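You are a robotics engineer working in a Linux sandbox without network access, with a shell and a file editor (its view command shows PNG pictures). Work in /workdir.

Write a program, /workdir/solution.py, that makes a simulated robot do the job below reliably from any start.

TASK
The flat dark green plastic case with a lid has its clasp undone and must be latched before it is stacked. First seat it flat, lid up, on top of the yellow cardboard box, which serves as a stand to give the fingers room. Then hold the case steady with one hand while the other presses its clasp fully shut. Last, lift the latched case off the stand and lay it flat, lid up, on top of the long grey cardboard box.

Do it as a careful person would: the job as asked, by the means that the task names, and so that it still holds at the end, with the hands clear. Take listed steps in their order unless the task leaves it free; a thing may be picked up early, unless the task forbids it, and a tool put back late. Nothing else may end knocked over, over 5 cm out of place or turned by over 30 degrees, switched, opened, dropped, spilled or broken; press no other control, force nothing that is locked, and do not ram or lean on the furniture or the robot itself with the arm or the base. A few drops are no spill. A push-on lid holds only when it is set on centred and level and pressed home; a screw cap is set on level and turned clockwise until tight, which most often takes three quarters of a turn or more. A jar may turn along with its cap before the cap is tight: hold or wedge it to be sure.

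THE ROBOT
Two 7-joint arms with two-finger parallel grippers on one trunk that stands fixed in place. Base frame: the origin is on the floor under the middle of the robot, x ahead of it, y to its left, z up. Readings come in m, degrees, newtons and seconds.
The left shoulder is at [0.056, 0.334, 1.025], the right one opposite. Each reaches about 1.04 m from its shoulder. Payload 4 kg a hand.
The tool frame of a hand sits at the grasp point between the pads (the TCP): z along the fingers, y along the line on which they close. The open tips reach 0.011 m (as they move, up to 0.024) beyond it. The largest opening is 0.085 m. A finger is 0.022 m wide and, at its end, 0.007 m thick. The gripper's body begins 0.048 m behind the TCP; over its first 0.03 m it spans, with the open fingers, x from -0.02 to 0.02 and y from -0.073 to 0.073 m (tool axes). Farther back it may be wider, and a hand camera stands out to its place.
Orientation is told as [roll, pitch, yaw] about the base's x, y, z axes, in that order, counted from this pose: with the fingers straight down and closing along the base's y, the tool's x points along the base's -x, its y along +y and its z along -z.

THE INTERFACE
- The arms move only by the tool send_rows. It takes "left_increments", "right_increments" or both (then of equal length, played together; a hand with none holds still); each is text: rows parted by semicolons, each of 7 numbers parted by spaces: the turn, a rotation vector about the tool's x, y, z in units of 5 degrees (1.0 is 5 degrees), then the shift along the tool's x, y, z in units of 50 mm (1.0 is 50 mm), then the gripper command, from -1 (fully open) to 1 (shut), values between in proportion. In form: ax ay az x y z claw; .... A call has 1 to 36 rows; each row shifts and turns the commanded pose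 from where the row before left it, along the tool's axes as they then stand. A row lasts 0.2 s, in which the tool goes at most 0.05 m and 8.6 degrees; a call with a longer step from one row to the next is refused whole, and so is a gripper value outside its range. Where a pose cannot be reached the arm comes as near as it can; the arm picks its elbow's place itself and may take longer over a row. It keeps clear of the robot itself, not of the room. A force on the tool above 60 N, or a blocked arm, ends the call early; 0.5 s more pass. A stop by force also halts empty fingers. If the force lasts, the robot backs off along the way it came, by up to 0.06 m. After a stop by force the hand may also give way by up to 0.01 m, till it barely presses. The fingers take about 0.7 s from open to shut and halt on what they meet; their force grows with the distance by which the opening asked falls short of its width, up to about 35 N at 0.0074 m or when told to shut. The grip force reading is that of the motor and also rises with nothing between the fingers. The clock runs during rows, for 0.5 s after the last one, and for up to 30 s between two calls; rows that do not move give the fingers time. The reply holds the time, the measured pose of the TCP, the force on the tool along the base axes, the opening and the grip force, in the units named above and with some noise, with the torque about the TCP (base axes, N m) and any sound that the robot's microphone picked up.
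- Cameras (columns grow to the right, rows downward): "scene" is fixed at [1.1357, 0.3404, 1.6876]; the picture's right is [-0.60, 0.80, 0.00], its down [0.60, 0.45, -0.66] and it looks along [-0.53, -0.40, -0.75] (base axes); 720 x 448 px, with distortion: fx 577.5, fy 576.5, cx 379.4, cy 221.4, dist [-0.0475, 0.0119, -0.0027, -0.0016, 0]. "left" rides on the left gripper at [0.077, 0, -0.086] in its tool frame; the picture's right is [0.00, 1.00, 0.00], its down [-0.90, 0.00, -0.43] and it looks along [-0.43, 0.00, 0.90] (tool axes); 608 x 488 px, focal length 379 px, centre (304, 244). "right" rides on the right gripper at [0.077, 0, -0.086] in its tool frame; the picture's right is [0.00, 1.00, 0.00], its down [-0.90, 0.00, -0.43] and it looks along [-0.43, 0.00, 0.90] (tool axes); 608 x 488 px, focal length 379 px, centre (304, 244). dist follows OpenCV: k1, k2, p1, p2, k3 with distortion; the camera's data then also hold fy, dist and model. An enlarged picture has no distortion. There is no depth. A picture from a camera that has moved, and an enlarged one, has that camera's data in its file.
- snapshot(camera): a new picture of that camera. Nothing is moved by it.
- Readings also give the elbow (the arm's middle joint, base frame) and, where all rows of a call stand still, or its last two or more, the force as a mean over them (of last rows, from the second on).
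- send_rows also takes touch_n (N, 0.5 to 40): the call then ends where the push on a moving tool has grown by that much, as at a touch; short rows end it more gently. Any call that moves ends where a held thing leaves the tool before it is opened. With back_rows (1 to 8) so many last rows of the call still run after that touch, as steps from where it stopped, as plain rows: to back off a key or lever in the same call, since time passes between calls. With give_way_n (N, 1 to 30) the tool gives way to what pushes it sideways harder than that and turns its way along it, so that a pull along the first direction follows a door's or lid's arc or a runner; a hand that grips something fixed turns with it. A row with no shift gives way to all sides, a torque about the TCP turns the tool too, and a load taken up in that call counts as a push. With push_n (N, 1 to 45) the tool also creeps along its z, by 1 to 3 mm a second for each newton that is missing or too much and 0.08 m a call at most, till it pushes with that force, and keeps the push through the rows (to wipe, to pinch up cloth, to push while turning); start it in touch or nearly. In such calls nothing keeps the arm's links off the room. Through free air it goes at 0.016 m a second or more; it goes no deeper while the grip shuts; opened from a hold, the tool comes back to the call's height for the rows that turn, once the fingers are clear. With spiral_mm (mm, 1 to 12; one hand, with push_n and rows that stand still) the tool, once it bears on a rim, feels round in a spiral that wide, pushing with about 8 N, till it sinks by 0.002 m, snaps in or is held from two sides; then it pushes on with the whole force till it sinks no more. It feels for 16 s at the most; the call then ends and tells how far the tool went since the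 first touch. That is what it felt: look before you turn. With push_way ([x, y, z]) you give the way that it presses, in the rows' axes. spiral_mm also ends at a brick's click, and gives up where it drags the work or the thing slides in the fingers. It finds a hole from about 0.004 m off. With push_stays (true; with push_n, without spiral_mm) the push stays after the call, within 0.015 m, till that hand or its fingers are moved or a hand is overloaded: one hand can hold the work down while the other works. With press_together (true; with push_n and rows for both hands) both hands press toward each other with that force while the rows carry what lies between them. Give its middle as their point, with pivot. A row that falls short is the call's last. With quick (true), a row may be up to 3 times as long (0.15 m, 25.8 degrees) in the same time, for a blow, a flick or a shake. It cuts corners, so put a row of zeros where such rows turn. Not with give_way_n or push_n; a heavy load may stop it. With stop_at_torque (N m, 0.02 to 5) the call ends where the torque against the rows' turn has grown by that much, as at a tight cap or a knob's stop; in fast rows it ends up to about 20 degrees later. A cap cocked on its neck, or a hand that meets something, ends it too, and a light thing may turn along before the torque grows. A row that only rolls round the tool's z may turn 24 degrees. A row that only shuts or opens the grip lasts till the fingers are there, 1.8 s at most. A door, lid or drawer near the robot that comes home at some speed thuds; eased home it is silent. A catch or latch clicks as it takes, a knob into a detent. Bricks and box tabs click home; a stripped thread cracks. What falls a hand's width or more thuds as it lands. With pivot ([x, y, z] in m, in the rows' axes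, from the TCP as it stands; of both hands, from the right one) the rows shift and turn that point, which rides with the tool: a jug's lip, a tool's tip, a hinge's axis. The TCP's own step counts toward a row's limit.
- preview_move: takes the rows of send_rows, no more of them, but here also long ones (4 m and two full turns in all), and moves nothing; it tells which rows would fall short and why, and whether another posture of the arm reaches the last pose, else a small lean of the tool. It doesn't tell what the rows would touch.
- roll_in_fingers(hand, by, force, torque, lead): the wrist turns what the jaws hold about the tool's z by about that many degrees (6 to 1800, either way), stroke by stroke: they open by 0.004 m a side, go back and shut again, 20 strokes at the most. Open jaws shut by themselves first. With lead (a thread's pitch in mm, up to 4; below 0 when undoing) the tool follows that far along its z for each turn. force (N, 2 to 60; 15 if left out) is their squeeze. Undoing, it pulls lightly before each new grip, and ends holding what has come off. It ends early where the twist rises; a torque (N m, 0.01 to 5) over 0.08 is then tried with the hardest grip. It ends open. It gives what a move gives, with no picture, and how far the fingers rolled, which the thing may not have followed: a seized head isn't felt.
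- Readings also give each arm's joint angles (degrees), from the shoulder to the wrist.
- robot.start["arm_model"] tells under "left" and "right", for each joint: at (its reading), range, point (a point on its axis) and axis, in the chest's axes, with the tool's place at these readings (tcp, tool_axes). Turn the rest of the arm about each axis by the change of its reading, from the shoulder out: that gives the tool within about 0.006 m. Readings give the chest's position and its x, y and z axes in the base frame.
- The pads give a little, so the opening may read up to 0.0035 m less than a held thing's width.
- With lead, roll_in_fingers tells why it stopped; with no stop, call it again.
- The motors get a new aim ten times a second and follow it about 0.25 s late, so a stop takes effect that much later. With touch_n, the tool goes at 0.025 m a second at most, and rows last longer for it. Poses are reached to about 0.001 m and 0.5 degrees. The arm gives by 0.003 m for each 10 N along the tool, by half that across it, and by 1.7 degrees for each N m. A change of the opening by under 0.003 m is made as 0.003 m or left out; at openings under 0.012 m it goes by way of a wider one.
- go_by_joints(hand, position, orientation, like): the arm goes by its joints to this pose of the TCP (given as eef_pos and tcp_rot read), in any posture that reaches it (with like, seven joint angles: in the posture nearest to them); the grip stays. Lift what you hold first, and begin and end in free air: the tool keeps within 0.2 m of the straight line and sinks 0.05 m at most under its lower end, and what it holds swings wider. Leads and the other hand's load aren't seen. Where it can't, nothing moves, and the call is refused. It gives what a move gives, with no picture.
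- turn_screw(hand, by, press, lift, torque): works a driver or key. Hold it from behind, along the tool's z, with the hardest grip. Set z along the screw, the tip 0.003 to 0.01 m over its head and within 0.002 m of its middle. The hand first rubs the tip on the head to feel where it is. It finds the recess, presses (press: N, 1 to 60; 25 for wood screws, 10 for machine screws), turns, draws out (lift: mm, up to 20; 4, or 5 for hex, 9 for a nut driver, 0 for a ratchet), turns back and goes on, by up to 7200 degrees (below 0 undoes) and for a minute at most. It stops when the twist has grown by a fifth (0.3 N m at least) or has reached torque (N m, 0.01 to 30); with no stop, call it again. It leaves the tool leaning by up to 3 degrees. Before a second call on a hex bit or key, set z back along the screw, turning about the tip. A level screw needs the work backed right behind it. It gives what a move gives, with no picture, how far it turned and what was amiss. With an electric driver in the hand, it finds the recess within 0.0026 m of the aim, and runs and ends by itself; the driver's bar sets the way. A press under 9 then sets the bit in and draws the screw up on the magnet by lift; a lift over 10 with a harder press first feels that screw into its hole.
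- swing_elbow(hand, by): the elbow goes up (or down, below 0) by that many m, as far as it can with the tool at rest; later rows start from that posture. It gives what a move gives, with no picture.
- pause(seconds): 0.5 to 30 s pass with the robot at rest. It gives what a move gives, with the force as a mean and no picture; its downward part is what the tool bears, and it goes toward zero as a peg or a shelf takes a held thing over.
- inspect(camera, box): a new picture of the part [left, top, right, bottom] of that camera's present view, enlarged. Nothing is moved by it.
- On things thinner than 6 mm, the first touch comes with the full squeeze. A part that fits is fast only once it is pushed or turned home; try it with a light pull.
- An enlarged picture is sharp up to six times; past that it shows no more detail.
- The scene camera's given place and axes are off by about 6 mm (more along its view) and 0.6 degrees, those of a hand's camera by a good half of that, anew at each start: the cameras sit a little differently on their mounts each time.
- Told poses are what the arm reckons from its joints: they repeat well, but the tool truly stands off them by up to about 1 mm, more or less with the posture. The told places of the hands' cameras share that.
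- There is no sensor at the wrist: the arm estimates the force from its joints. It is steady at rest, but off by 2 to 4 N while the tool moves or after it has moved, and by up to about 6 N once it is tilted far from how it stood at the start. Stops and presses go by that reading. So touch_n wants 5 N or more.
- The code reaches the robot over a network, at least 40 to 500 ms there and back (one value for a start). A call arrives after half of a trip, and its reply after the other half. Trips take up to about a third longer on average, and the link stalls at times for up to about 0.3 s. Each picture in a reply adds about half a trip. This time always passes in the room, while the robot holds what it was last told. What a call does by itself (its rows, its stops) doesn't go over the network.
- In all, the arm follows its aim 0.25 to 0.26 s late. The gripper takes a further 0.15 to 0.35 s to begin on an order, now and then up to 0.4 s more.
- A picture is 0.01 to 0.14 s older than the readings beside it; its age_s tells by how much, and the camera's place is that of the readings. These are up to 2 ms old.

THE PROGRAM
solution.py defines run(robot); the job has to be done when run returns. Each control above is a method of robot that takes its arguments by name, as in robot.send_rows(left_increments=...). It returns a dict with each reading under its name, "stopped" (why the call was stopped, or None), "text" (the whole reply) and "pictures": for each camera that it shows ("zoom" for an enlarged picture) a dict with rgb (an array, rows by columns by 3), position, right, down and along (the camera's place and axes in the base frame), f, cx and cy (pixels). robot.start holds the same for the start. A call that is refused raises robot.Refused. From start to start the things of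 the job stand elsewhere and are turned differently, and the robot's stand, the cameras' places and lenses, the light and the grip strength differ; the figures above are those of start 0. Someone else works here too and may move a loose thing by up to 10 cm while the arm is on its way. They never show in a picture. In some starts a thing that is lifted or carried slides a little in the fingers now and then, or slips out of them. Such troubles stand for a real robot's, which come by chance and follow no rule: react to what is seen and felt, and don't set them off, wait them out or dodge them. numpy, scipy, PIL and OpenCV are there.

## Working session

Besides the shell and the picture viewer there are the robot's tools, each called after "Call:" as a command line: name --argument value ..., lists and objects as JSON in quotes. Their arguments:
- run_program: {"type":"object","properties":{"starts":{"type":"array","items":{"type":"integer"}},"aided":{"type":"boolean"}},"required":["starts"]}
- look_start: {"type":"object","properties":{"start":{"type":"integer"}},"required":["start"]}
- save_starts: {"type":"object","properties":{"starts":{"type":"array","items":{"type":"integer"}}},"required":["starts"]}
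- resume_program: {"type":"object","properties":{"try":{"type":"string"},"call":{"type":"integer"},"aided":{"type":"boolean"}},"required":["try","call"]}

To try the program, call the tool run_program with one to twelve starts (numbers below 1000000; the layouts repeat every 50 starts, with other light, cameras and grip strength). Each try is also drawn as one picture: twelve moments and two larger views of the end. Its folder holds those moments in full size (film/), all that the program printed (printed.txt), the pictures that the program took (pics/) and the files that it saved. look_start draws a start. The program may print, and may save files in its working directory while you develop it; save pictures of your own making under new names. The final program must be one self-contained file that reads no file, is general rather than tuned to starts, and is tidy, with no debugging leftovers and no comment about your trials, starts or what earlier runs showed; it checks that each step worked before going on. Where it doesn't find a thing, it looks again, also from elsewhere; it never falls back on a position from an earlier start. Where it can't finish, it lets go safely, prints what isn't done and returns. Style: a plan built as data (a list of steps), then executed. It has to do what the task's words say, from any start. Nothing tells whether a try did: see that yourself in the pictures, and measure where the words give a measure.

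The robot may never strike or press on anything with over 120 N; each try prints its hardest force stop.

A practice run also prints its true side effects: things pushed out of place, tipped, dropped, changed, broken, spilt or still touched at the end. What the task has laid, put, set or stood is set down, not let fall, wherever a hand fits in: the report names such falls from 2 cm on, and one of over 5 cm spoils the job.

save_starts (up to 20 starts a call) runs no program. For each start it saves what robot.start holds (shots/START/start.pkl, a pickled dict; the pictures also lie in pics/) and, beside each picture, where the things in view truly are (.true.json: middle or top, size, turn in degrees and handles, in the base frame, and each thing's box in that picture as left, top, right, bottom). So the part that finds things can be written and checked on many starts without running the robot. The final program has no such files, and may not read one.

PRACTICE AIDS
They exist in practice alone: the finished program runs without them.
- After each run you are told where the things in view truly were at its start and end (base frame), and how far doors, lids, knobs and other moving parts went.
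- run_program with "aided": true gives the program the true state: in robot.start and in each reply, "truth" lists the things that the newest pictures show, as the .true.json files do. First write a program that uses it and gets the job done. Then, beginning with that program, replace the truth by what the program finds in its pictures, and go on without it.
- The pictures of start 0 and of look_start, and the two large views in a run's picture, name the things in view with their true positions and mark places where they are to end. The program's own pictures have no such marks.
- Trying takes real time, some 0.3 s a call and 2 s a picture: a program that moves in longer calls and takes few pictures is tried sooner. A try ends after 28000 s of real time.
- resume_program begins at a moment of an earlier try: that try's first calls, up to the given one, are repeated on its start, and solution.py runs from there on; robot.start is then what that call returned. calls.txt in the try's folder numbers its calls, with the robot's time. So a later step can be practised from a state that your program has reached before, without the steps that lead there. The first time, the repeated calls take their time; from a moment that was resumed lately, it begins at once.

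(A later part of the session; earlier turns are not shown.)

```bash
cd /workdir && cat src/c_plan.py src/d_view.py
```

```text
# ---------------------------------------------------------------- where to grip, where to set down

# Outline of the level right hand on the plan: (rear, front, right, left) from the TCP.
# The rear ends include the way on which it comes in and goes out.
BACK_OFF = 0.085
FINGER = [(-0.10, 0.022, -0.011, 0.011), (-0.10, -0.005, -0.014, 0.014), (-0.18, -0.022, -0.020, 0.020)]
LINKS = [(-0.18, -0.025, -0.020, 0.020)]  # they would meet the case before the pads do
BODY = [(-0.36, -0.095, -0.036, 0.036), (-0.25, -0.135, 0.0, 0.085), (-0.44, -0.260, -0.056, 0.056)]
FITTINGS = [(-0.20, -0.078, -0.056, 0.0), (-0.20, -0.077, 0.0, 0.100)]
CLASP_ZONE = (np.array([-0.066, 0.0]), np.array([0.014, 0.020]))
PRESS_HEADING = -70.0  # the left hand cannot press while turned further to the right
PRESS_ZONES = [(np.array([-0.075, 0.0]), np.array([0.035, 0.030])),  # the left fingers
               (np.array([-0.105, 0.0]), np.array([0.035, 0.075]))]  # their knuckles
SEATING_ANEW = 8.0  # the cost of taking the case up once more to turn it


def gap(xy_a, yaw_a, half_a, xy_b, yaw_b, half_b):
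    """Clearance between rectangles, by separating axes (below 0: they overlap)."""
    c, s = np.abs(np.cos(np.radians(yaw_a - yaw_b))), np.abs(np.sin(np.radians(yaw_a - yaw_b)))
    best = -np.inf
    for yaw, own, other in ((yaw_a, half_a, half_b), (yaw_b, half_b, half_a)):
        d = np.abs(turned(xy_b - xy_a, -yaw))
        best = np.maximum(best, d[..., 0] - own[0] - c * other[0] - s * other[1])
        best = np.maximum(best, d[..., 1] - own[1] - s * other[0] - c * other[1])
    return best


def parts_gap(parts, tcp, heading, xy, yaw, half):
    """Least clearance between parts of the hand and one rectangle."""
    least = np.inf
    for rear, front, right, left in parts:
        middle = tcp + turned([(rear + front) / 2, (right + left) / 2], heading)
        least = np.minimum(least, gap(middle, heading, ((front - rear) / 2, (left - right) / 2), xy, yaw, half))
    return least


def hand_gap(tcp, heading, z, boxes):
    """Least clearance between the level hand and the boxes."""
    least = np.full(np.shape(heading), np.inf)
    for box in boxes:
        parts = FINGER + BODY + (FITTINGS if z - box.top < 0.0195 else [])
        least = np.minimum(least, parts_gap(parts, tcp, heading, box.xy, box.yaw, box.half))
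    return least


def reach_cost(tcp, heading):
    """0 where the level right hand is at ease, rising to 1 at the end of its reach."""
    cost = np.maximum(0.0, (np.abs(wrap(heading - 10)) - 45) / 25)
    for back in (WRIST_TO_TCP, WRIST_TO_TCP + BACK_OFF):
        wrist = tcp - turned([back, 0.0], heading) - SHOULDERS["right"][:2]
        span = np.hypot(np.linalg.norm(wrist, axis=-1), 0.06)
        cost = np.maximum(cost, np.maximum((span - 0.66) / 0.045, (0.33 - span) / 0.04))
    return cost


def pad_cover(grips):
    """The share of the pads that lies on the flat of the case."""
    case = Thing("case", 0.0, 0.0, 0.0)
    points = [(along, across) for along in np.linspace(-0.013, 0.021, 6) for across in (-0.009, 0.0, 0.009)]
    inside = np.array([case.inside_by(grips[..., :2] + turned(p, grips[..., 2])) for p in points])
    return np.clip(inside / 0.008, 0, 1).mean(0)


def make_grips():
    """Pinches that suit the case alone: rows of TCP x, y and heading in the case's frame."""
    x, y, a = np.meshgrid(np.arange(-0.044, 0.0441, 0.004), np.arange(-0.078, 0.0781, 0.003),
                          np.arange(-180, 180, 7.5), indexing="ij")
    xy, a = np.stack([x.ravel(), y.ravel()], -1), a.ravel()
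    case = Thing("case", 0.0, 0.0, 0.0)
    good = parts_gap(LINKS + BODY + FITTINGS, xy, a, case.xy, 0.0, case.half) > -0.0005
    good &= parts_gap(FINGER + BODY + FITTINGS, xy, a, CLASP_ZONE[0], 0.0, CLASP_ZONE[1]) > 0.002
    grips = np.column_stack([xy[good], a[good]])
    return grips[pad_cover(grips) > 0.66]


GRIPS = make_grips()


def shortfall(value, wanted, least):
    """0 from the wanted value up, rising steeply, and prohibitive under the least one."""
    return 4 * (np.maximum(0.0, wanted - value) / (wanted - least)) ** 2 + 100 * (value < least)


def carry_cost(grips):
    """The case's weight should hang straight ahead of the fingers, on well covered pads."""
    aside, cover = np.abs(turned(grips[..., :2], -grips[..., 2])[..., 1]), pad_cover(grips)
    return (aside / 0.08) ** 2 + ((1 - cover) / 0.25) ** 2 + 2 * shortfall(cover, 0.83, 0.66)


def twist_cost(grips):
    """Lever by which a press on the clasp, aimed toward the pinch, twists the case in the fingers."""
    lever = np.abs(grips[..., 1]) - 0.004 - 0.4 * (grips[..., 0] + 0.058)
    crowded = sum(parts_gap(FINGER + BODY + FITTINGS, grips[..., :2], grips[..., 2], middle, 0.0, half) < 0
                  for middle, half in PRESS_ZONES)
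    return (np.maximum(0.0, lever - 0.022) / 0.012) ** 2 + ((1 - pad_cover(grips)) / 0.25) ** 2 + 100 * crowded


def hand_cost(case_xy, case_yaw, z, grips, boxes):
    """Cost of having the hand at these pinches of a case that lies so; all broadcast."""
    tcp, heading = case_xy + turned(grips[..., :2], case_yaw), case_yaw + grips[..., 2]
    heading = np.broadcast_to(heading, tcp.shape[:-1])
    reach = reach_cost(tcp, heading)
    return shortfall(hand_gap(tcp, heading, z, boxes), 0.011, 0.002) + 2 * reach ** 2 + 100 * (reach > 1)


def spots_on(box, step):
    """Places for the case's middle on a box, with the cost of lying off its middle."""
    x, y = np.meshgrid(np.arange(-0.08, 0.0801, step), np.arange(-0.032, 0.0321, step))
    offset = np.stack([x.ravel(), y.ravel()], -1)
    xy = box.xy + turned(offset, box.yaw)
    margin = box.inside_by(xy)
    cost = shortfall(margin, 0.036, 0.014) + (np.linalg.norm(offset, axis=-1) / 0.05) ** 2
    return xy[margin >= 0.014], cost[margin >= 0.014]


def rest_costs(box, others, grip, yaws, step):
    """Every way to set the case, held so, on a box: middles, turns and costs."""
    spots, spot_cost = spots_on(box, step)
    xy, yaw = np.repeat(spots, len(yaws), axis=0), np.tile(yaws, len(spots))
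    cost = np.repeat(spot_cost, len(yaws)) + hand_cost(xy, yaw, box.top + 0.02, grip, [box] + others)
    for other in others:
        cost += shortfall(gap(xy, yaw, np.array(SIZES["case"][:2]) / 2, other.xy, other.yaw, other.half), 0.015, 0.003)
    return xy, yaw, cost


def press_cost(case_yaw):
    """The left hand presses best where the clasp faces it."""
    return (np.maximum(0.0, wrap(case_yaw)) / 15) ** 2 + shortfall(wrap(case_yaw), PRESS_HEADING, PRESS_HEADING - 35) / 2


def choose_rest(box, others, grip, to_latch, yaws=None):
    """Best place on the box for the held case; if it is to be latched there, one that allows a firm hold."""
    if yaws is None:
        yaws = np.arange(-70.0, 81.0, 5.0) - grip[2]
    xy, yaw, cost = rest_costs(box, others, grip, np.asarray(yaws, float), 0.004)
    if to_latch:
        anew = SEATING_ANEW + np.abs(wrap(yaw + 50)) / 45
        keep = np.argsort(cost + np.minimum(press_cost(yaw), anew))[:600]
        xy, yaw, cost, anew = xy[keep], yaw[keep], cost[keep], anew[keep]
        holds = GRIPS[(GRIPS[:, 1] < 0) & (GRIPS[:, 2] % 15 == 0) & (np.abs(GRIPS[:, 2] - 90) < 46)]
        holds = holds[twist_cost(holds) < SEATING_ANEW]
        hold_cost = hand_cost(xy[:, None], yaw[:, None], box.top + 0.02, holds[None], [box] + others)
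        cost = cost + np.minimum(press_cost(yaw) + (hold_cost + twist_cost(holds)).min(1), anew)
    i = np.argmin(cost)
    return Thing("case", *xy[i], wrap(yaw[i]), box.top), cost[i]


def choose_grip(case, boxes, own_cost, bound_for=None):
    """Best pinch of the case as it lies; with bound_for, one with which it can be set on that box."""
    cost = hand_cost(case.xy, case.yaw, case.foot + 0.02, GRIPS, boxes) + own_cost(GRIPS)
    if bound_for is None:
        return GRIPS[np.argmin(cost)], cost.min()
    others = [box for box in boxes if box.name != bound_for.name]
    options = []
    for angle in np.unique(GRIPS[cost < cost.min() + 3, 2]):
        i = np.argmin(np.where(GRIPS[:, 2] == angle, cost, np.inf))
        options.append((cost[i] + choose_rest(bound_for, others, GRIPS[i], bound_for.name == "yellow")[1], cost[i], i))
    _, own, i = min(options)
    return GRIPS[i], own



def choose_slide(case, boxes, bench):
    """Best place at the bench's edge to which the case can be slid, straight and past the boxes, to be pinched there."""
    inside, y, turn = np.meshgrid([0.020, 0.028, 0.036], np.arange(-0.12, 0.121, 0.012), np.arange(-90, 91, 7.5))
    xy, turn = np.stack([bench.x - bench.half[0] + inside.ravel(), case.y + y.ravel()], -1), turn.ravel()
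    room = np.min([gap(case.xy + share * (xy - case.xy), case.yaw + share * turn, case.half, box.xy, box.yaw, box.half)
                   for box in boxes for share in np.linspace(0.2, 1, 9)], axis=0)
    cost = (shortfall(room, 0.008, -0.02) + shortfall(bench.inside_by(xy), 0.036, 0.010)
            + ((xy[:, 1] - case.y) / 0.15) ** 2 + (turn / 75) ** 2)
    keep = np.argsort(cost)[:800]
    xy, yaw, cost = xy[keep], case.yaw + turn[keep], cost[keep]
    grips = GRIPS[(GRIPS[:, 2] % 15 == 0) & (carry_cost(GRIPS) < 1)][::3]
    grip_cost = hand_cost(xy[:, None], yaw[:, None], BENCH_Z + 0.02, grips[None], boxes + [bench]) + carry_cost(grips)
    i = np.argmin(cost + grip_cost.min(1))
    return Thing("case", *xy[i], wrap(yaw[i])), cost[i] + grip_cost[i].min()
# ---------------------------------------------------------------- pictures

# Blocks that enclose a hand, in its tool frame: (x from, to, y from, to, z from, to).
HAND_BLOCKS = [(-0.023, 0.023, -0.076, 0.076, -0.10, -0.045), (-0.046, 0.046, -0.046, 0.046, -0.36, -0.07),
               (-0.058, 0.105, -0.024, 0.024, -0.12, -0.07), (0.0, 0.088, -0.05, 0.05, -0.17, -0.13)]
WOOD = np.float32([5.2, 0.18, 0.39])  # tones of bare wood in neutral light
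CORNERS = np.array([(i, j, k) for i in (0, 1) for j in (0, 1) for k in (0, 1)])
EDGES = [(a, a | bit) for a in range(8) for bit in (1, 2, 4) if not a & bit]


def block_corners(block):
    low, high = np.array(block[::2]), np.array(block[1::2])
    return low + CORNERS * (high - low)


def corners_of(thing, margin=0.0):
    (a, b), height = thing.half + margin, SIZES[thing.name][2]
    return thing.to_base(block_corners((-a, a, -b, b, -margin, height + margin)))


def robot_outline(hands, camera="left"):
    """Convex point sets that enclose what a hand's camera may see of the robot."""
    parts = []
    for hand in ("left", "right"):
        position, axes = hands.pose(hand)
        inner = hands.opening(hand) / 2
        tip = 0.026 - 0.013 * (2 * inner / WIDE) ** 2
        blocks = []
        for side in (-1, 1):
            blocks.append((-0.013, 0.013, side * (inner - 0.002), side * (inner + 0.017), tip - 0.045, tip))
            blocks.append((-0.022, 0.022, side * (inner - 0.006), side * (inner + 0.034), -0.07, tip - 0.042))
        if camera != hand:
            blocks += HAND_BLOCKS
            joints = (position - WRIST_TO_TCP * axes[:, 2], hands.reading[hand + "_elbow"], SHOULDERS[hand])
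            knobs = [joint + 0.06 * np.vstack([np.eye(3), -np.eye(3), 1.16 * (CORNERS - 0.5)]) for joint in joints]
            parts += [np.vstack(knobs[:2]), np.vstack(knobs[1:])]
        parts += [position + block_corners(block) @ axes.T for block in blocks]
    return parts


class View:
    """One picture with its camera. Colours are told as logarithms, counted from the bench's colour."""

    def __init__(self, picture, robot_parts, mount_error=None):
        self.camera = picture
        self.set_mount_error(np.zeros(6) if mount_error is None else mount_error)
        self.slack = 4.5 if mount_error is None else 2.5  # pixels by which an edge may lie off
        self.rgb = picture["rgb"].astype(np.float32)
        self.clear = self.clear_of(robot_parts, np.ones(self.rgb.shape[:2], np.float32))
        self.tones = tones_of(cv2.GaussianBlur(self.rgb, (0, 0), 0.9)) - self.bench_tone()
        self.shares = {}

    def set_mount_error(self, error):
        """Shifts (m) and turns (radians) the camera in its own axes, away from where it is told to be."""
        axes = np.column_stack([self.camera[key] for key in ("right", "down", "along")])
        self.position = self.camera["position"] + axes @ error[:3]
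        self.axes = axes @ Rotation.from_rotvec(error[3:]).as_matrix()

    def bench_tone(self):
        """The commonest colour of the worktop; its hue is taken where it is not burnt out."""
        x, y = np.meshgrid(np.arange(0.55, 1.0, 0.004), np.arange(-0.7, 0.7, 0.004))
        pixels = self.project(np.stack([x, y, np.full_like(x, BENCH_Z)], -1))
        rgb = sample(self.rgb, pixels)[sample(self.clear, pixels) > 0.99]
        tones = tones_of(rgb)
        wooden = (np.abs(tones - WOOD) < (0.6, 0.16, 0.24)).all(1)
        if wooden.sum() < 200:
            return WOOD
        brightness = np.quantile(tones[wooden, 0], 0.6)
        unburnt = tones[wooden & (rgb.max(1) <= max(238, np.quantile(rgb[wooden].max(1), 0.15)))]
        hue = np.median(unburnt[unburnt[:, 0] > np.quantile(unburnt[:, 0], 0.3), 1:], axis=0)
        return np.float32([brightness, *hue])

    def project(self, points):
        local = (points - self.position) @ self.axes
        x, y = np.moveaxis(local[..., :2] / np.maximum(local[..., 2:], 0.005), -1, 0)
        if self.camera.get("dist") is not None:
            k1, k2, p1, p2, k3 = self.camera["dist"]
            r = np.minimum(x * x + y * y, 1.5)
            gain = 1 + r * (k1 + r * (k2 + r * k3))
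            x, y = x * gain + 2 * p1 * x * y + p2 * (r + 2 * x * x), y * gain + 2 * p2 * x * y + p1 * (r + 2 * y * y)
        c = self.camera
        return np.stack([c["cx"] + c["f"] * x, c["cy"] + c.get("fy", c["f"]) * y], -1) - 0.5

    def clear_of(self, parts, clear=None):
        """A map that is 0 where the robot or one of these convex parts covers the picture."""
        clear = (self.clear if clear is None else clear).copy()
        for points in parts:
            if ((points - self.position) @ self.axes[:, 2]).max() > 0.02:
                pixels = np.clip(self.project(points), -5000, 5000)
                cv2.fillConvexPoly(clear, cv2.convexHull(np.int32(pixels.round())), 0.0)
        return clear


def tones_of(rgb):
    """Brightness, redness and yellowness."""
    return np.log(rgb + 4) @ np.array([[1 / 3, 1, 0.5], [1 / 3, -1, 0.5], [1 / 3, 0, -1]], np.float32)


def sample(image, pixels):
    """The image at these pixels, 0 outside it."""
    flat = pixels.reshape(-1, pixels.shape[-2], 2).astype(np.float32)
    return cv2.remap(image, flat, None, cv2.INTER_LINEAR).reshape(pixels.shape[:-1] + image.shape[2:])
```

```bash
cd /workdir && cat src/e_find.py src/f_sight.py
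```

```text
# ---------------------------------------------------------------- finding the things

# Brightness, redness and yellowness against the bench, each with its spread.
PALETTE = {
    "bench": ((-0.05, 0.01, 0.01), (0.25, 0.04, 0.06)),
    "floor": ((-0.40, -0.17, -0.42), (0.45, 0.06, 0.08)),
    "yellow top": ((-0.25, 0.05, 0.68), (0.20, 0.06, 0.15)),
    "yellow side": ((-0.90, 0.15, 0.95), (0.35, 0.08, 0.25)),
    "grey top": ((-0.13, -0.085, -0.20), (0.20, 0.05, 0.055)),
    "grey side": ((-0.72, 0.00, -0.06), (0.25, 0.055, 0.085)),
    "brown top": ((-0.18, 0.055, 0.19), (0.22, 0.04, 0.05)),
    "brown side": ((-0.78, 0.14, 0.32), (0.27, 0.05, 0.075)),
    "case top green": ((-0.85, -0.21, -0.12), (0.25, 0.06, 0.075)),
    "case top label": ((-1.05, -0.07, -0.21), (0.25, 0.05, 0.07)),
    "case side": ((-1.45, -0.18, -0.04), (0.35, 0.09, 0.11)),
    "tub top": ((-1.00, -0.63, 0.22), (0.35, 0.12, 0.16)),
}
BARE_LID = ((0.20, -0.16, 0.10), (0.40, 0.085, 0.08))  # the same against the lid's label
OTHER_COLOURS = 3.0  # weight of all that is not in the palette
WORK_AREA = (0.44, 1.0, -0.75, 0.56)
GRID = 0.004
GLIMPSE = 0.12  # the least share of its edges by which a thing is known again
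ROUNDING = {"case": 0.0012, "tub": 0.002}


def colour_share(view, part):
    """For each pixel, how likely it shows a part whose name begins so."""
    if not view.shares:
        densities = {name: np.exp(-0.5 * (((view.tones - np.float32(mean)) / np.float32(spread)) ** 2).sum(-1))
                     / np.float32(np.prod(spread)) for name, (mean, spread) in PALETTE.items()}
        densities["bench"] += 5000 * (view.rgb[..., 1] > 236)  # burnt out
        total = sum(densities.values()) + OTHER_COLOURS
        view.shares = {name: density / total for name, density in densities.items()}
    return sum(share for name, share in view.shares.items() if name.startswith(part))


def plan_pixels(view, xs, ys, z):
    x, y = np.meshgrid(xs, ys, indexing="ij")
    return view.project(np.stack([x, y, np.full_like(x, z)], -1))


def footprint_map(view, clear, name, xs, ys, foot):
    """On the plan: 1 where the picture has the thing's colour at all its heights, below 0 where it has another."""
    fit = (2 * colour_share(view, name) - 1) * clear
    layers = [sample(fit, plan_pixels(view, xs, ys, foot + level * SIZES[name][2])) for level in (1.0, 0.55, 0.1)]
    return cv2.morphologyEx(0.8 * np.min(layers, 0) + 0.2 * np.mean(layers, 0), cv2.MORPH_CLOSE, np.ones((3, 3)))


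def edge_map(view, clear, xs, ys, z):
    """On the plan at height z: the picture's edges, as complex numbers of twice the angle of their normal."""
    halves = [np.repeat(values, 2) + np.tile([-GRID / 4, GRID / 4], len(values)) for values in (xs, ys)]
    pixels = plan_pixels(view, *halves, z)
    along_x, along_y = np.gradient(sample(view.tones, pixels), axis=(0, 1))
    edges = ((along_x + 1j * along_y) ** 2).sum(-1)
    edges *= (cv2.erode(sample(clear, pixels), np.ones((3, 3))) > 0.99) / (np.abs(edges) + 0.006)
    return edges.reshape(len(xs), 2, len(ys), 2).mean((1, 3))


def candidates(view, clear, name, foot, area, count):
    """Distinct places where the thing fits the colours and edges of the picture, the best first."""
    reach = int(np.linalg.norm(SIZES[name][:2]) / 2 / GRID) + 4
    xs, ys = (np.arange(low - reach * GRID, high + reach * GRID + 1e-6, GRID) for low, high in (area[:2], area[2:]))
    footprint = footprint_map(view, clear, name, xs, ys, foot)
    edges = edge_map(view, clear, xs, ys, foot + SIZES[name][2])
    offsets = np.stack(np.meshgrid(*[GRID * np.arange(-reach, reach + 1)] * 2, indexing="ij"), -1)
    yaws, scores = np.arange(-90.0, 90.0, 3.0), []
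    for yaw in yaws:
        depths = np.array(SIZES[name][:2]) / 2 - np.abs(turned(offsets, -yaw))
        depth = depths.min(-1)
        inside = np.clip(depth / GRID + 0.5, 0, 1)
        ring = (depth < -0.004) & (depth > -0.016)
        rim = np.clip(1 - np.abs(depth) / GRID, 0, 1) * np.sign(depths[..., 1] - depths[..., 0])
        terms = ((footprint, inside, 1.0), (np.maximum(footprint, 0), ring, -1.0),
                 ((edges * np.exp(-2j * np.radians(yaw))).real, rim, 1.0))
        scores.append(sum(cv2.matchTemplate(np.float32(field), np.float32(weight * shape / np.abs(shape).sum()), cv2.TM_CCORR)
                          for field, shape, weight in terms))
    scores, found = np.array(scores), []
    for _ in range(count):
        k, i, j = np.unravel_index(np.argmax(scores), scores.shape)
        found.append(Thing(name, xs[i + reach], ys[j + reach], yaws[k], foot))
        scores[np.abs(wrap(yaws - yaws[k], 180)) < 14, max(0, i - 5):i + 6, max(0, j - 5):j + 6] = -np.inf
    return found


def edge_points(view, thing):
    """Points on those edges of the thing that show in the picture, and the edges' directions."""
    corners = corners_of(thing, -ROUNDING.get(thing.name, 0.0))
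    local = np.append(turned(view.position[:2] - thing.xy, -thing.yaw), view.position[2] - thing.foot)
    facing = np.array([local < (*-thing.half, 0), local > (*thing.half, SIZES[thing.name][2])])
    points, ways = [], []
    for a, b in EDGES:
        faces = sum(int(facing[CORNERS[a, axis], axis]) for axis in range(3) if CORNERS[a, axis] == CORNERS[b, axis])
        sharp = thing.name not in ROUNDING
        if (faces == 1 and (sharp or CORNERS[a, 2] == CORNERS[b, 2])) or (faces == 2 and sharp):
            length = np.linalg.norm(corners[b] - corners[a])
            way = (corners[b] - corners[a]) / length
            along = np.arange(0.006, length - 0.005, 0.0025)
            points.append(corners[a] + along[:, None] * way)
            ways.append(np.tile(way, (len(along), 1)))
    return np.vstack(points), np.vstack(ways)


class Outline:
    """The picture's contrast on short strips across a thing's edges."""
    ACROSS = np.arange(-24, 24.01, 0.25)

    def __init__(self, view, clear, thing, blur=0.8):
        self.points, ways = edge_points(view, thing)
        self.pixels = view.project(self.points)
        tangent = view.project(self.points + 0.001 * ways) - self.pixels
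        self.normals = tangent[:, ::-1] * (1, -1) / (np.linalg.norm(tangent, axis=1, keepdims=True) + 1e-9)
        strips = self.pixels[:, None] + self.ACROSS[:, None] * self.normals[:, None]
        profile = cv2.GaussianBlur(sample(view.rgb, strips), (0, 0), sigmaX=4 * blur, sigmaY=1.0)
        self.seen = cv2.erode(sample(clear, strips), np.ones((1, 17), np.uint8)) > 0.99
        self.slope = np.linalg.norm(np.gradient(profile, 0.25, axis=1), axis=-1) * self.seen
        self.contrast = self.slope / (profile.mean(-1) + 40)

    def hits(self, slack):
        """Which points have an edge of the picture within so many pixels, and its offset."""
        near = np.flatnonzero(np.abs(self.ACROSS) <= slack + 0.5)
        peak = near[np.argmax(self.slope[:, near], axis=1)]
        offsets = self.ACROSS[peak]
        return (self.contrast[np.arange(len(peak)), peak] > 0.03) & (np.abs(offsets) <= slack), offsets


def fit_edges(view, clear, thing, rough=False):
    """Moves the thing till its edges lie on those of the picture."""
    steps = np.stack(np.meshgrid(*[np.arange(-7, 8)] * 3), -1).reshape(-1, 3)
    for shift, turn, blur in [(0.0026, 1.2, 2.0)] * rough + [(0.0011, 0.6, 1.3), (0.0003, 0.2, 0.8)]:
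        outline = Outline(view, clear, thing, blur)
        strength = np.where(outline.seen, outline.contrast / (outline.contrast + 0.08), 0.15)
        motions = ([shift, 0, 0], [0, shift, 0], np.radians(turn) * np.cross(UP, outline.points - [*thing.xy, 0]))
        effects = [((view.project(outline.points + motion) - outline.pixels) * outline.normals).sum(1) for motion in motions]
        index = np.clip(np.rint((steps @ effects + 24) * 4), 0, len(outline.ACROSS) - 1).astype(int)
        best = steps[np.argmax(strength[np.arange(len(strength)), index].sum(1) - 0.03 * np.abs(steps).sum(1))]
        thing = replace(thing, x=thing.x + best[0] * shift, y=thing.y + best[1] * shift, yaw=thing.yaw + best[2] * turn)
    return thing


def bare_end(view, clear, case):
    """A label covers the lid but for its left end, as seen from the clasp.

    1 or -1 for the end, along the case's y, that differs so from the middle; 0 if neither does.
    """
    x, y = np.meshgrid(np.linspace(-0.025, 0.025, 9), np.linspace(-0.012, 0.012, 7))
    patches = {}
    for end in (-1, 0, 1):
        pixels = view.project(case.to_base(np.stack([x, y + 0.054 * end, np.full_like(x, SIZES["case"][2])], -1)))
        tones = sample(view.tones, pixels)[sample(clear, pixels) > 0.99]
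        patches[end] = np.median(tones, axis=0) if len(tones) > 15 else np.nan
    contrast, spread = BARE_LID
    return sum(end for end in (-1, 1) if (np.abs(patches[end] - patches[0] - np.array(contrast)) < spread).all())


class Match:
    """How well a picture bears out a thing's pose. The case is turned the right way round."""

    def __init__(self, view, clear, thing):
        self.view, self.clear, self.thing = view, clear, thing
        outline = Outline(view, clear, thing)
        in_view = outline.seen[:, len(outline.ACROSS) // 2]
        within = (1 - view.clear_of([corners_of(thing, -0.003)], np.ones_like(clear))) * clear
        self.seen = in_view.mean()
        self.agreement = (outline.hits(view.slack)[0] & in_view).sum() / max(1, in_view.sum())
        self.colour = (colour_share(view, thing.name) * within).sum() / (within.sum() + 20)
        if thing.name == "case":  # the lid's pattern tells more than its dull colour
            end = bare_end(view, clear, thing)
            self.thing = replace(thing, yaw=wrap(thing.yaw + 180 * (end < 0)))
            self.colour = float(end != 0 and self.colour > 0.15)
        self.merit = self.seen * (2.5 * self.agreement - 1.5) * min(1.0, self.colour / 0.6) - (self.colour < 0.25)

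    @property
    def plausible(self):
        return self.seen >= GLIMPSE and self.agreement >= 0.7 and self.colour >= 0.35

    @property
    def certain(self):
        enough = self.seen >= (0.62 if self.thing.name == "grey" else 0.48)  # much else is grey
        return self.plausible and enough and (self.agreement >= 0.85 or self.thing.name in ROUNDING)


def find(view, clear, name, foot, area):
    """The best match of the thing in the area."""
    matches = []
    for guess in candidates(view, clear, name, foot, area, 4):
        for rough in (False, True):
            matches.append(Match(view, clear, fit_edges(view, clear, guess, rough)))
            if matches[-1].merit > 0.75:
                return matches[-1]
    return max(matches, key=lambda match: match.merit)


def clasp_sticks_out(view, case):
    """True if the place of the open clasp's tip is in view and has the case's colour."""
    x, y = np.meshgrid(np.linspace(-0.019, -0.013, 5), np.linspace(-0.007, 0.007, 7))
    pixels = view.project(case.to_base(CLASP_PIVOT + np.stack([x, y, 0.36 * x], -1)))
    clear = sample(view.clear_of([corners_of(case, 0.002)]), pixels) > 0.99
    return clear.mean() > 0.3 and sample(colour_share(view, "case"), pixels)[clear].mean() > 0.35


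def find_bench(view, clear):
    """The bench, by its front edge: the long straight line at which the picture turns to the colour of wood."""
    xs = np.arange(0.45, 0.72, 0.001)
    pixels = plan_pixels(view, xs, np.arange(-0.6, 0.5, 0.005), BENCH_Z)
    wood, seen = np.clip(sample(view.tones[..., 2], pixels), -0.5, 0.0), sample(clear, pixels) > 0.99
    rise = ((wood[4:] - wood[:-4]) * (seen[4:] & seen[:-4])).sum(1)
    if rise.max() < 3:
        raise Trouble("the bench's edge was not found")
    return Thing("bench", xs[np.argmax(rise) + 2] + SIZES["bench"][0] / 2, 0.0, 0.0, 0.0)


def fit_mount(matches):
    """The camera's error on its mount that makes several views of unmoved things agree, and the things' poses."""
    first = {match.thing.name: match.thing for match in matches}
    spread = np.array([0.0022, 0.0022, 0.0045, 0.0035, 0.0035, 0.005])

    def things_at(values):
        changes = values[6:].reshape(-1, 3) * (0.001, 0.001, 0.5)
        return {name: replace(thing, x=thing.x + dx, y=thing.y + dy, yaw=thing.yaw + turn)
                for (name, thing), (dx, dy, turn) in zip(first.items(), changes)}

    def marks_of(match, thing, slack):
        outline = Outline(match.view, match.clear, thing)
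        good, offsets = outline.hits(slack)
        own_points = (outline.points[good] - [*thing.xy, thing.foot]) @ turn_z(thing.yaw)
        return own_points, (outline.pixels + offsets[:, None] * outline.normals)[good], outline.normals[good]

    def misfits(values, marks):
        things, parts = things_at(values), [values[:6]]
        for match, (own_points, pixels, normals) in zip(matches, marks):
            match.view.set_mount_error(values[:6] * spread)
            miss = ((match.view.project(things[match.thing.name].to_base(own_points)) - pixels) * normals).sum(1)
            parts.append(0.15 * np.arcsinh(2 * miss))
        return np.concatenate(parts)

    values = np.zeros(6 + 3 * len(first))
    guesses = [replace(match.thing, yaw=first[match.thing.name].yaw + wrap(match.thing.yaw - first[match.thing.name].yaw, 180))
               for match in matches]
    for slack in (5.0, 3.0, 2.0):
        marks = [marks_of(match, guess, slack) for match, guess in zip(matches, guesses)]
        values = least_squares(misfits, values, args=(marks,)).x
        guesses = [things_at(values)[match.thing.name] for match in matches]
    return values[:6] * spread, things_at(values)


# ---------------------------------------------------------------- keeping track of the things

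# Sides from which the left camera looks at a place: heading and downward angle of its view.
OUTLOOKS = [(-55, 60), (-35, 66), (-68, 50)]
STRETCHES = [(0.74, 0.21), (0.72, -0.34)]
CLASP_BLOCK = (-0.078, -0.050, -0.016, 0.016, 0.015, 0.042)
SEEN, HIDDEN, LOST = "seen", "hidden", "lost"


def eye_pose(xy, outlook=OUTLOOKS[0]):
    """Pose of the left hand that shows this place; a far one is seen at a flatter angle."""
    for further in np.arange(0.0, 4.1, 0.5):
        heading, dip = outlook[0] + (-65 - outlook[0]) * further / 4, outlook[1] - 6 * further
        axes = leaning_axes(heading, 90 - dip + CAMERA_LEAN + 4)
        along = np.append(turned([np.cos(np.radians(dip)), 0], heading), -np.sin(np.radians(dip)))
        position = np.append(xy, BENCH_Z + 0.07) - (0.43 + 0.05 * further) * along - axes @ CAMERA_MOUNT
        if wrist_span("left", position, axes) < 0.67:
            break
    return position, axes


def around(thing, by):
    return thing.x - by, thing.x + by, thing.y - by, thing.y + by


def has_moved(thing, before, by, turn):
    return np.linalg.norm(thing.xy - before.xy) > by or abs(wrap(thing.yaw - before.yaw, 180)) > turn


class Sight:
    """What is known of the things, kept up to date from the left hand's camera."""

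    def __init__(self, robot, hands):
        self.robot, self.hands = robot, hands
        self.things = {}
        self.bench = None  # found only if the case comes to lie on it
        self.mount_error = None
        self.matches = []  # gathered till the camera is calibrated

    @property
    def obstacles(self):
        return [thing for thing in self.things.values() if thing.name != "case"]

    @property
    def round_the_case(self):
        """What a finger that goes under the lying case has to keep clear of."""
        return self.obstacles + ([self.bench] if self.things["case"].foot == BENCH_Z else [])

    def view(self):
        picture = self.robot.snapshot(camera="left")["pictures"]["left"]
        return View(picture, robot_outline(self.hands), self.mount_error)

    def view_of(self, xy, outlook=OUTLOOKS[0]):
        position, axes = eye_pose(xy, outlook)
        if np.linalg.norm(position - self.hands.pose("left")[0]) > 0.02:
            self.hands.move("left", position, axes=axes)
        return self.view()

    def clear_for(self, view, name, foot):
        """Where neither the robot nor another thing hides this one."""
        own, parts = self.things.get(name), []
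        for other in self.things.values():
            above = other.foot > foot + SIZES[name][2] - 0.01
            before = own is not None and other.top > foot + 0.01 and (
                np.linalg.norm(other.xy - view.position[:2]) < np.linalg.norm(own.xy - view.position[:2]))
            if other is not own and (above or before):
                parts.append(corners_of(other, 0.003))
                if other.name == "case":
                    parts.append(other.to_base(block_corners(CLASP_BLOCK)))
        return view.clear_of(parts)

    def spot(self, view, name, foot=BENCH_Z, area=None):
        """Looks for the thing in the view where it was, then in the area or else around there."""
        clear, known, found = self.clear_for(view, name, foot), self.things.get(name), []
        if known is not None:
            found.append(Match(view, clear, fit_edges(view, clear, replace(known, foot=foot))))
            if found[0].seen < GLIMPSE and area is None:
                return HIDDEN
            area = area or around(known, 0.14)
        if not found or not found[0].plausible or found[0].agreement < 0.85:
            found.append(find(view, clear, name, foot, area or WORK_AREA))
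        best = max(found, key=lambda match: match.merit if match.certain else -np.inf)
        if best.certain:
            self.things[name] = best.thing
            if self.mount_error is None:
                self.matches.append(best)
            return SEEN
        return SEEN if known is not None and found[0].plausible and name != "case" else LOST

    def spot_boxes(self, view):
        """Looks for all that stands on the bench. The brown box is first looked for under the case."""
        results = {name: self.spot(view, name) for name in ("yellow", "grey", "tub")}
        case = self.things.get("case")
        if "brown" in self.things:
            results["brown"] = self.spot(view, "brown")
        elif case is not None and case.foot > BENCH_Z and self.support_of(case) is None:
            results["brown"] = self.spot(view, "brown", area=around(case, 0.07))
        return results

    def spot_bench(self, view):
        self.bench = find_bench(view, view.clear_of([corners_of(thing, 0.004) for thing in self.things.values()]))

    def support_of(self, case):
        """The box on which the case's middle lies, if any."""
        boxes = [self.things[name] for name in BOXES if name in self.things and case.foot > BENCH_Z + 0.02]
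        return next((box for box in boxes if box.inside_by(case.xy) > -0.012), None)

    def spot_lying_case(self, view, area=None):
        """Finds the case at rest, on a box or on the bench."""
        known = self.things.get("case")
        support = known and self.support_of(known)
        feet = [support.top if support else BENCH_Z + SIZES["brown"][2], BENCH_Z]
        for foot in feet[::-1] if known and known.foot == BENCH_Z else feet:
            if self.spot(view, "case", foot, area) == SEEN:
                if support and foot == support.top and has_moved(self.things["case"], known, 0.015, 10):
                    self.follow_support(view, support, known)
                support = self.support_of(self.things["case"])
                return support is None or support.top == foot or self.spot(view, "case", support.top) == SEEN
        return False

    def follow_support(self, view, box, case_before):
        """The case lies elsewhere than it did: sees whether its box has stayed or gone along."""
        case, clear = self.things["case"], self.clear_for(view, box.name, BENCH_Z)
        turn = case.yaw - case_before.yaw
        along = Thing(box.name, *(case.xy + turned(box.xy - case_before.xy, turn)), box.yaw + turn)
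        matches = {guess: Match(view, clear, fit_edges(view, clear, guess)) for guess in (box, along)}
        self.things[box.name] = max(matches, key=lambda guess: matches[guess].seen * (matches[guess].agreement - 0.7))

    def search(self, name):
        """Looks for a thing at rest from several sides, then along the bench. Returns the view that showed it."""
        places = [self.things[name].xy] if name in self.things else []
        for xy in places + STRETCHES:
            for outlook in OUTLOOKS:
                view, area = self.view_of(xy, outlook), None if places and outlook == OUTLOOKS[0] else WORK_AREA
                if self.spot_lying_case(view, area) if name == "case" else self.spot(view, name, area=area) == SEEN:
                    return view
        raise Trouble(f"the {LABELS[name]} was not found")

    def calibrate(self):
        """Finds how the camera sits on its mount, from views all round its own axis."""
        case = self.things["case"]
        axes = leaning_axes(-30, 33)
        position = np.append(case.xy, case.top) - 0.28 * axes[:, 2]
        for roll in (0, -95, -190):
            self.hands.move("left", position, axes=axes @ turn_z(roll))
            view = self.view()
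            self.spot_lying_case(view)
            self.spot_boxes(view)
        self.hands.move("left", position, axes=axes @ turn_z(-95))
        self.hands.move("left", position, axes=axes)
        best = {match.thing.name: match.thing for match in sorted(self.matches, key=lambda match: match.merit)}
        matches = [match for match in self.matches if match.thing.name != "tub" and match.merit > 0.4
                   and not has_moved(match.thing, best[match.thing.name], 0.03, 6)]
        self.matches = []
        if len(matches) < 5:
            raise Trouble("too few views show the things well")
        error, things = fit_mount(matches)
        for match in matches:
            match.view.slack = 2.5
        if np.mean([Match(match.view, match.clear, things[match.thing.name]).agreement for match in matches]) < 0.8:
            raise Trouble("the views of the things do not agree")
        self.mount_error = error
        self.things.update({name: thing for name, thing in things.items() if name != "case"})
```

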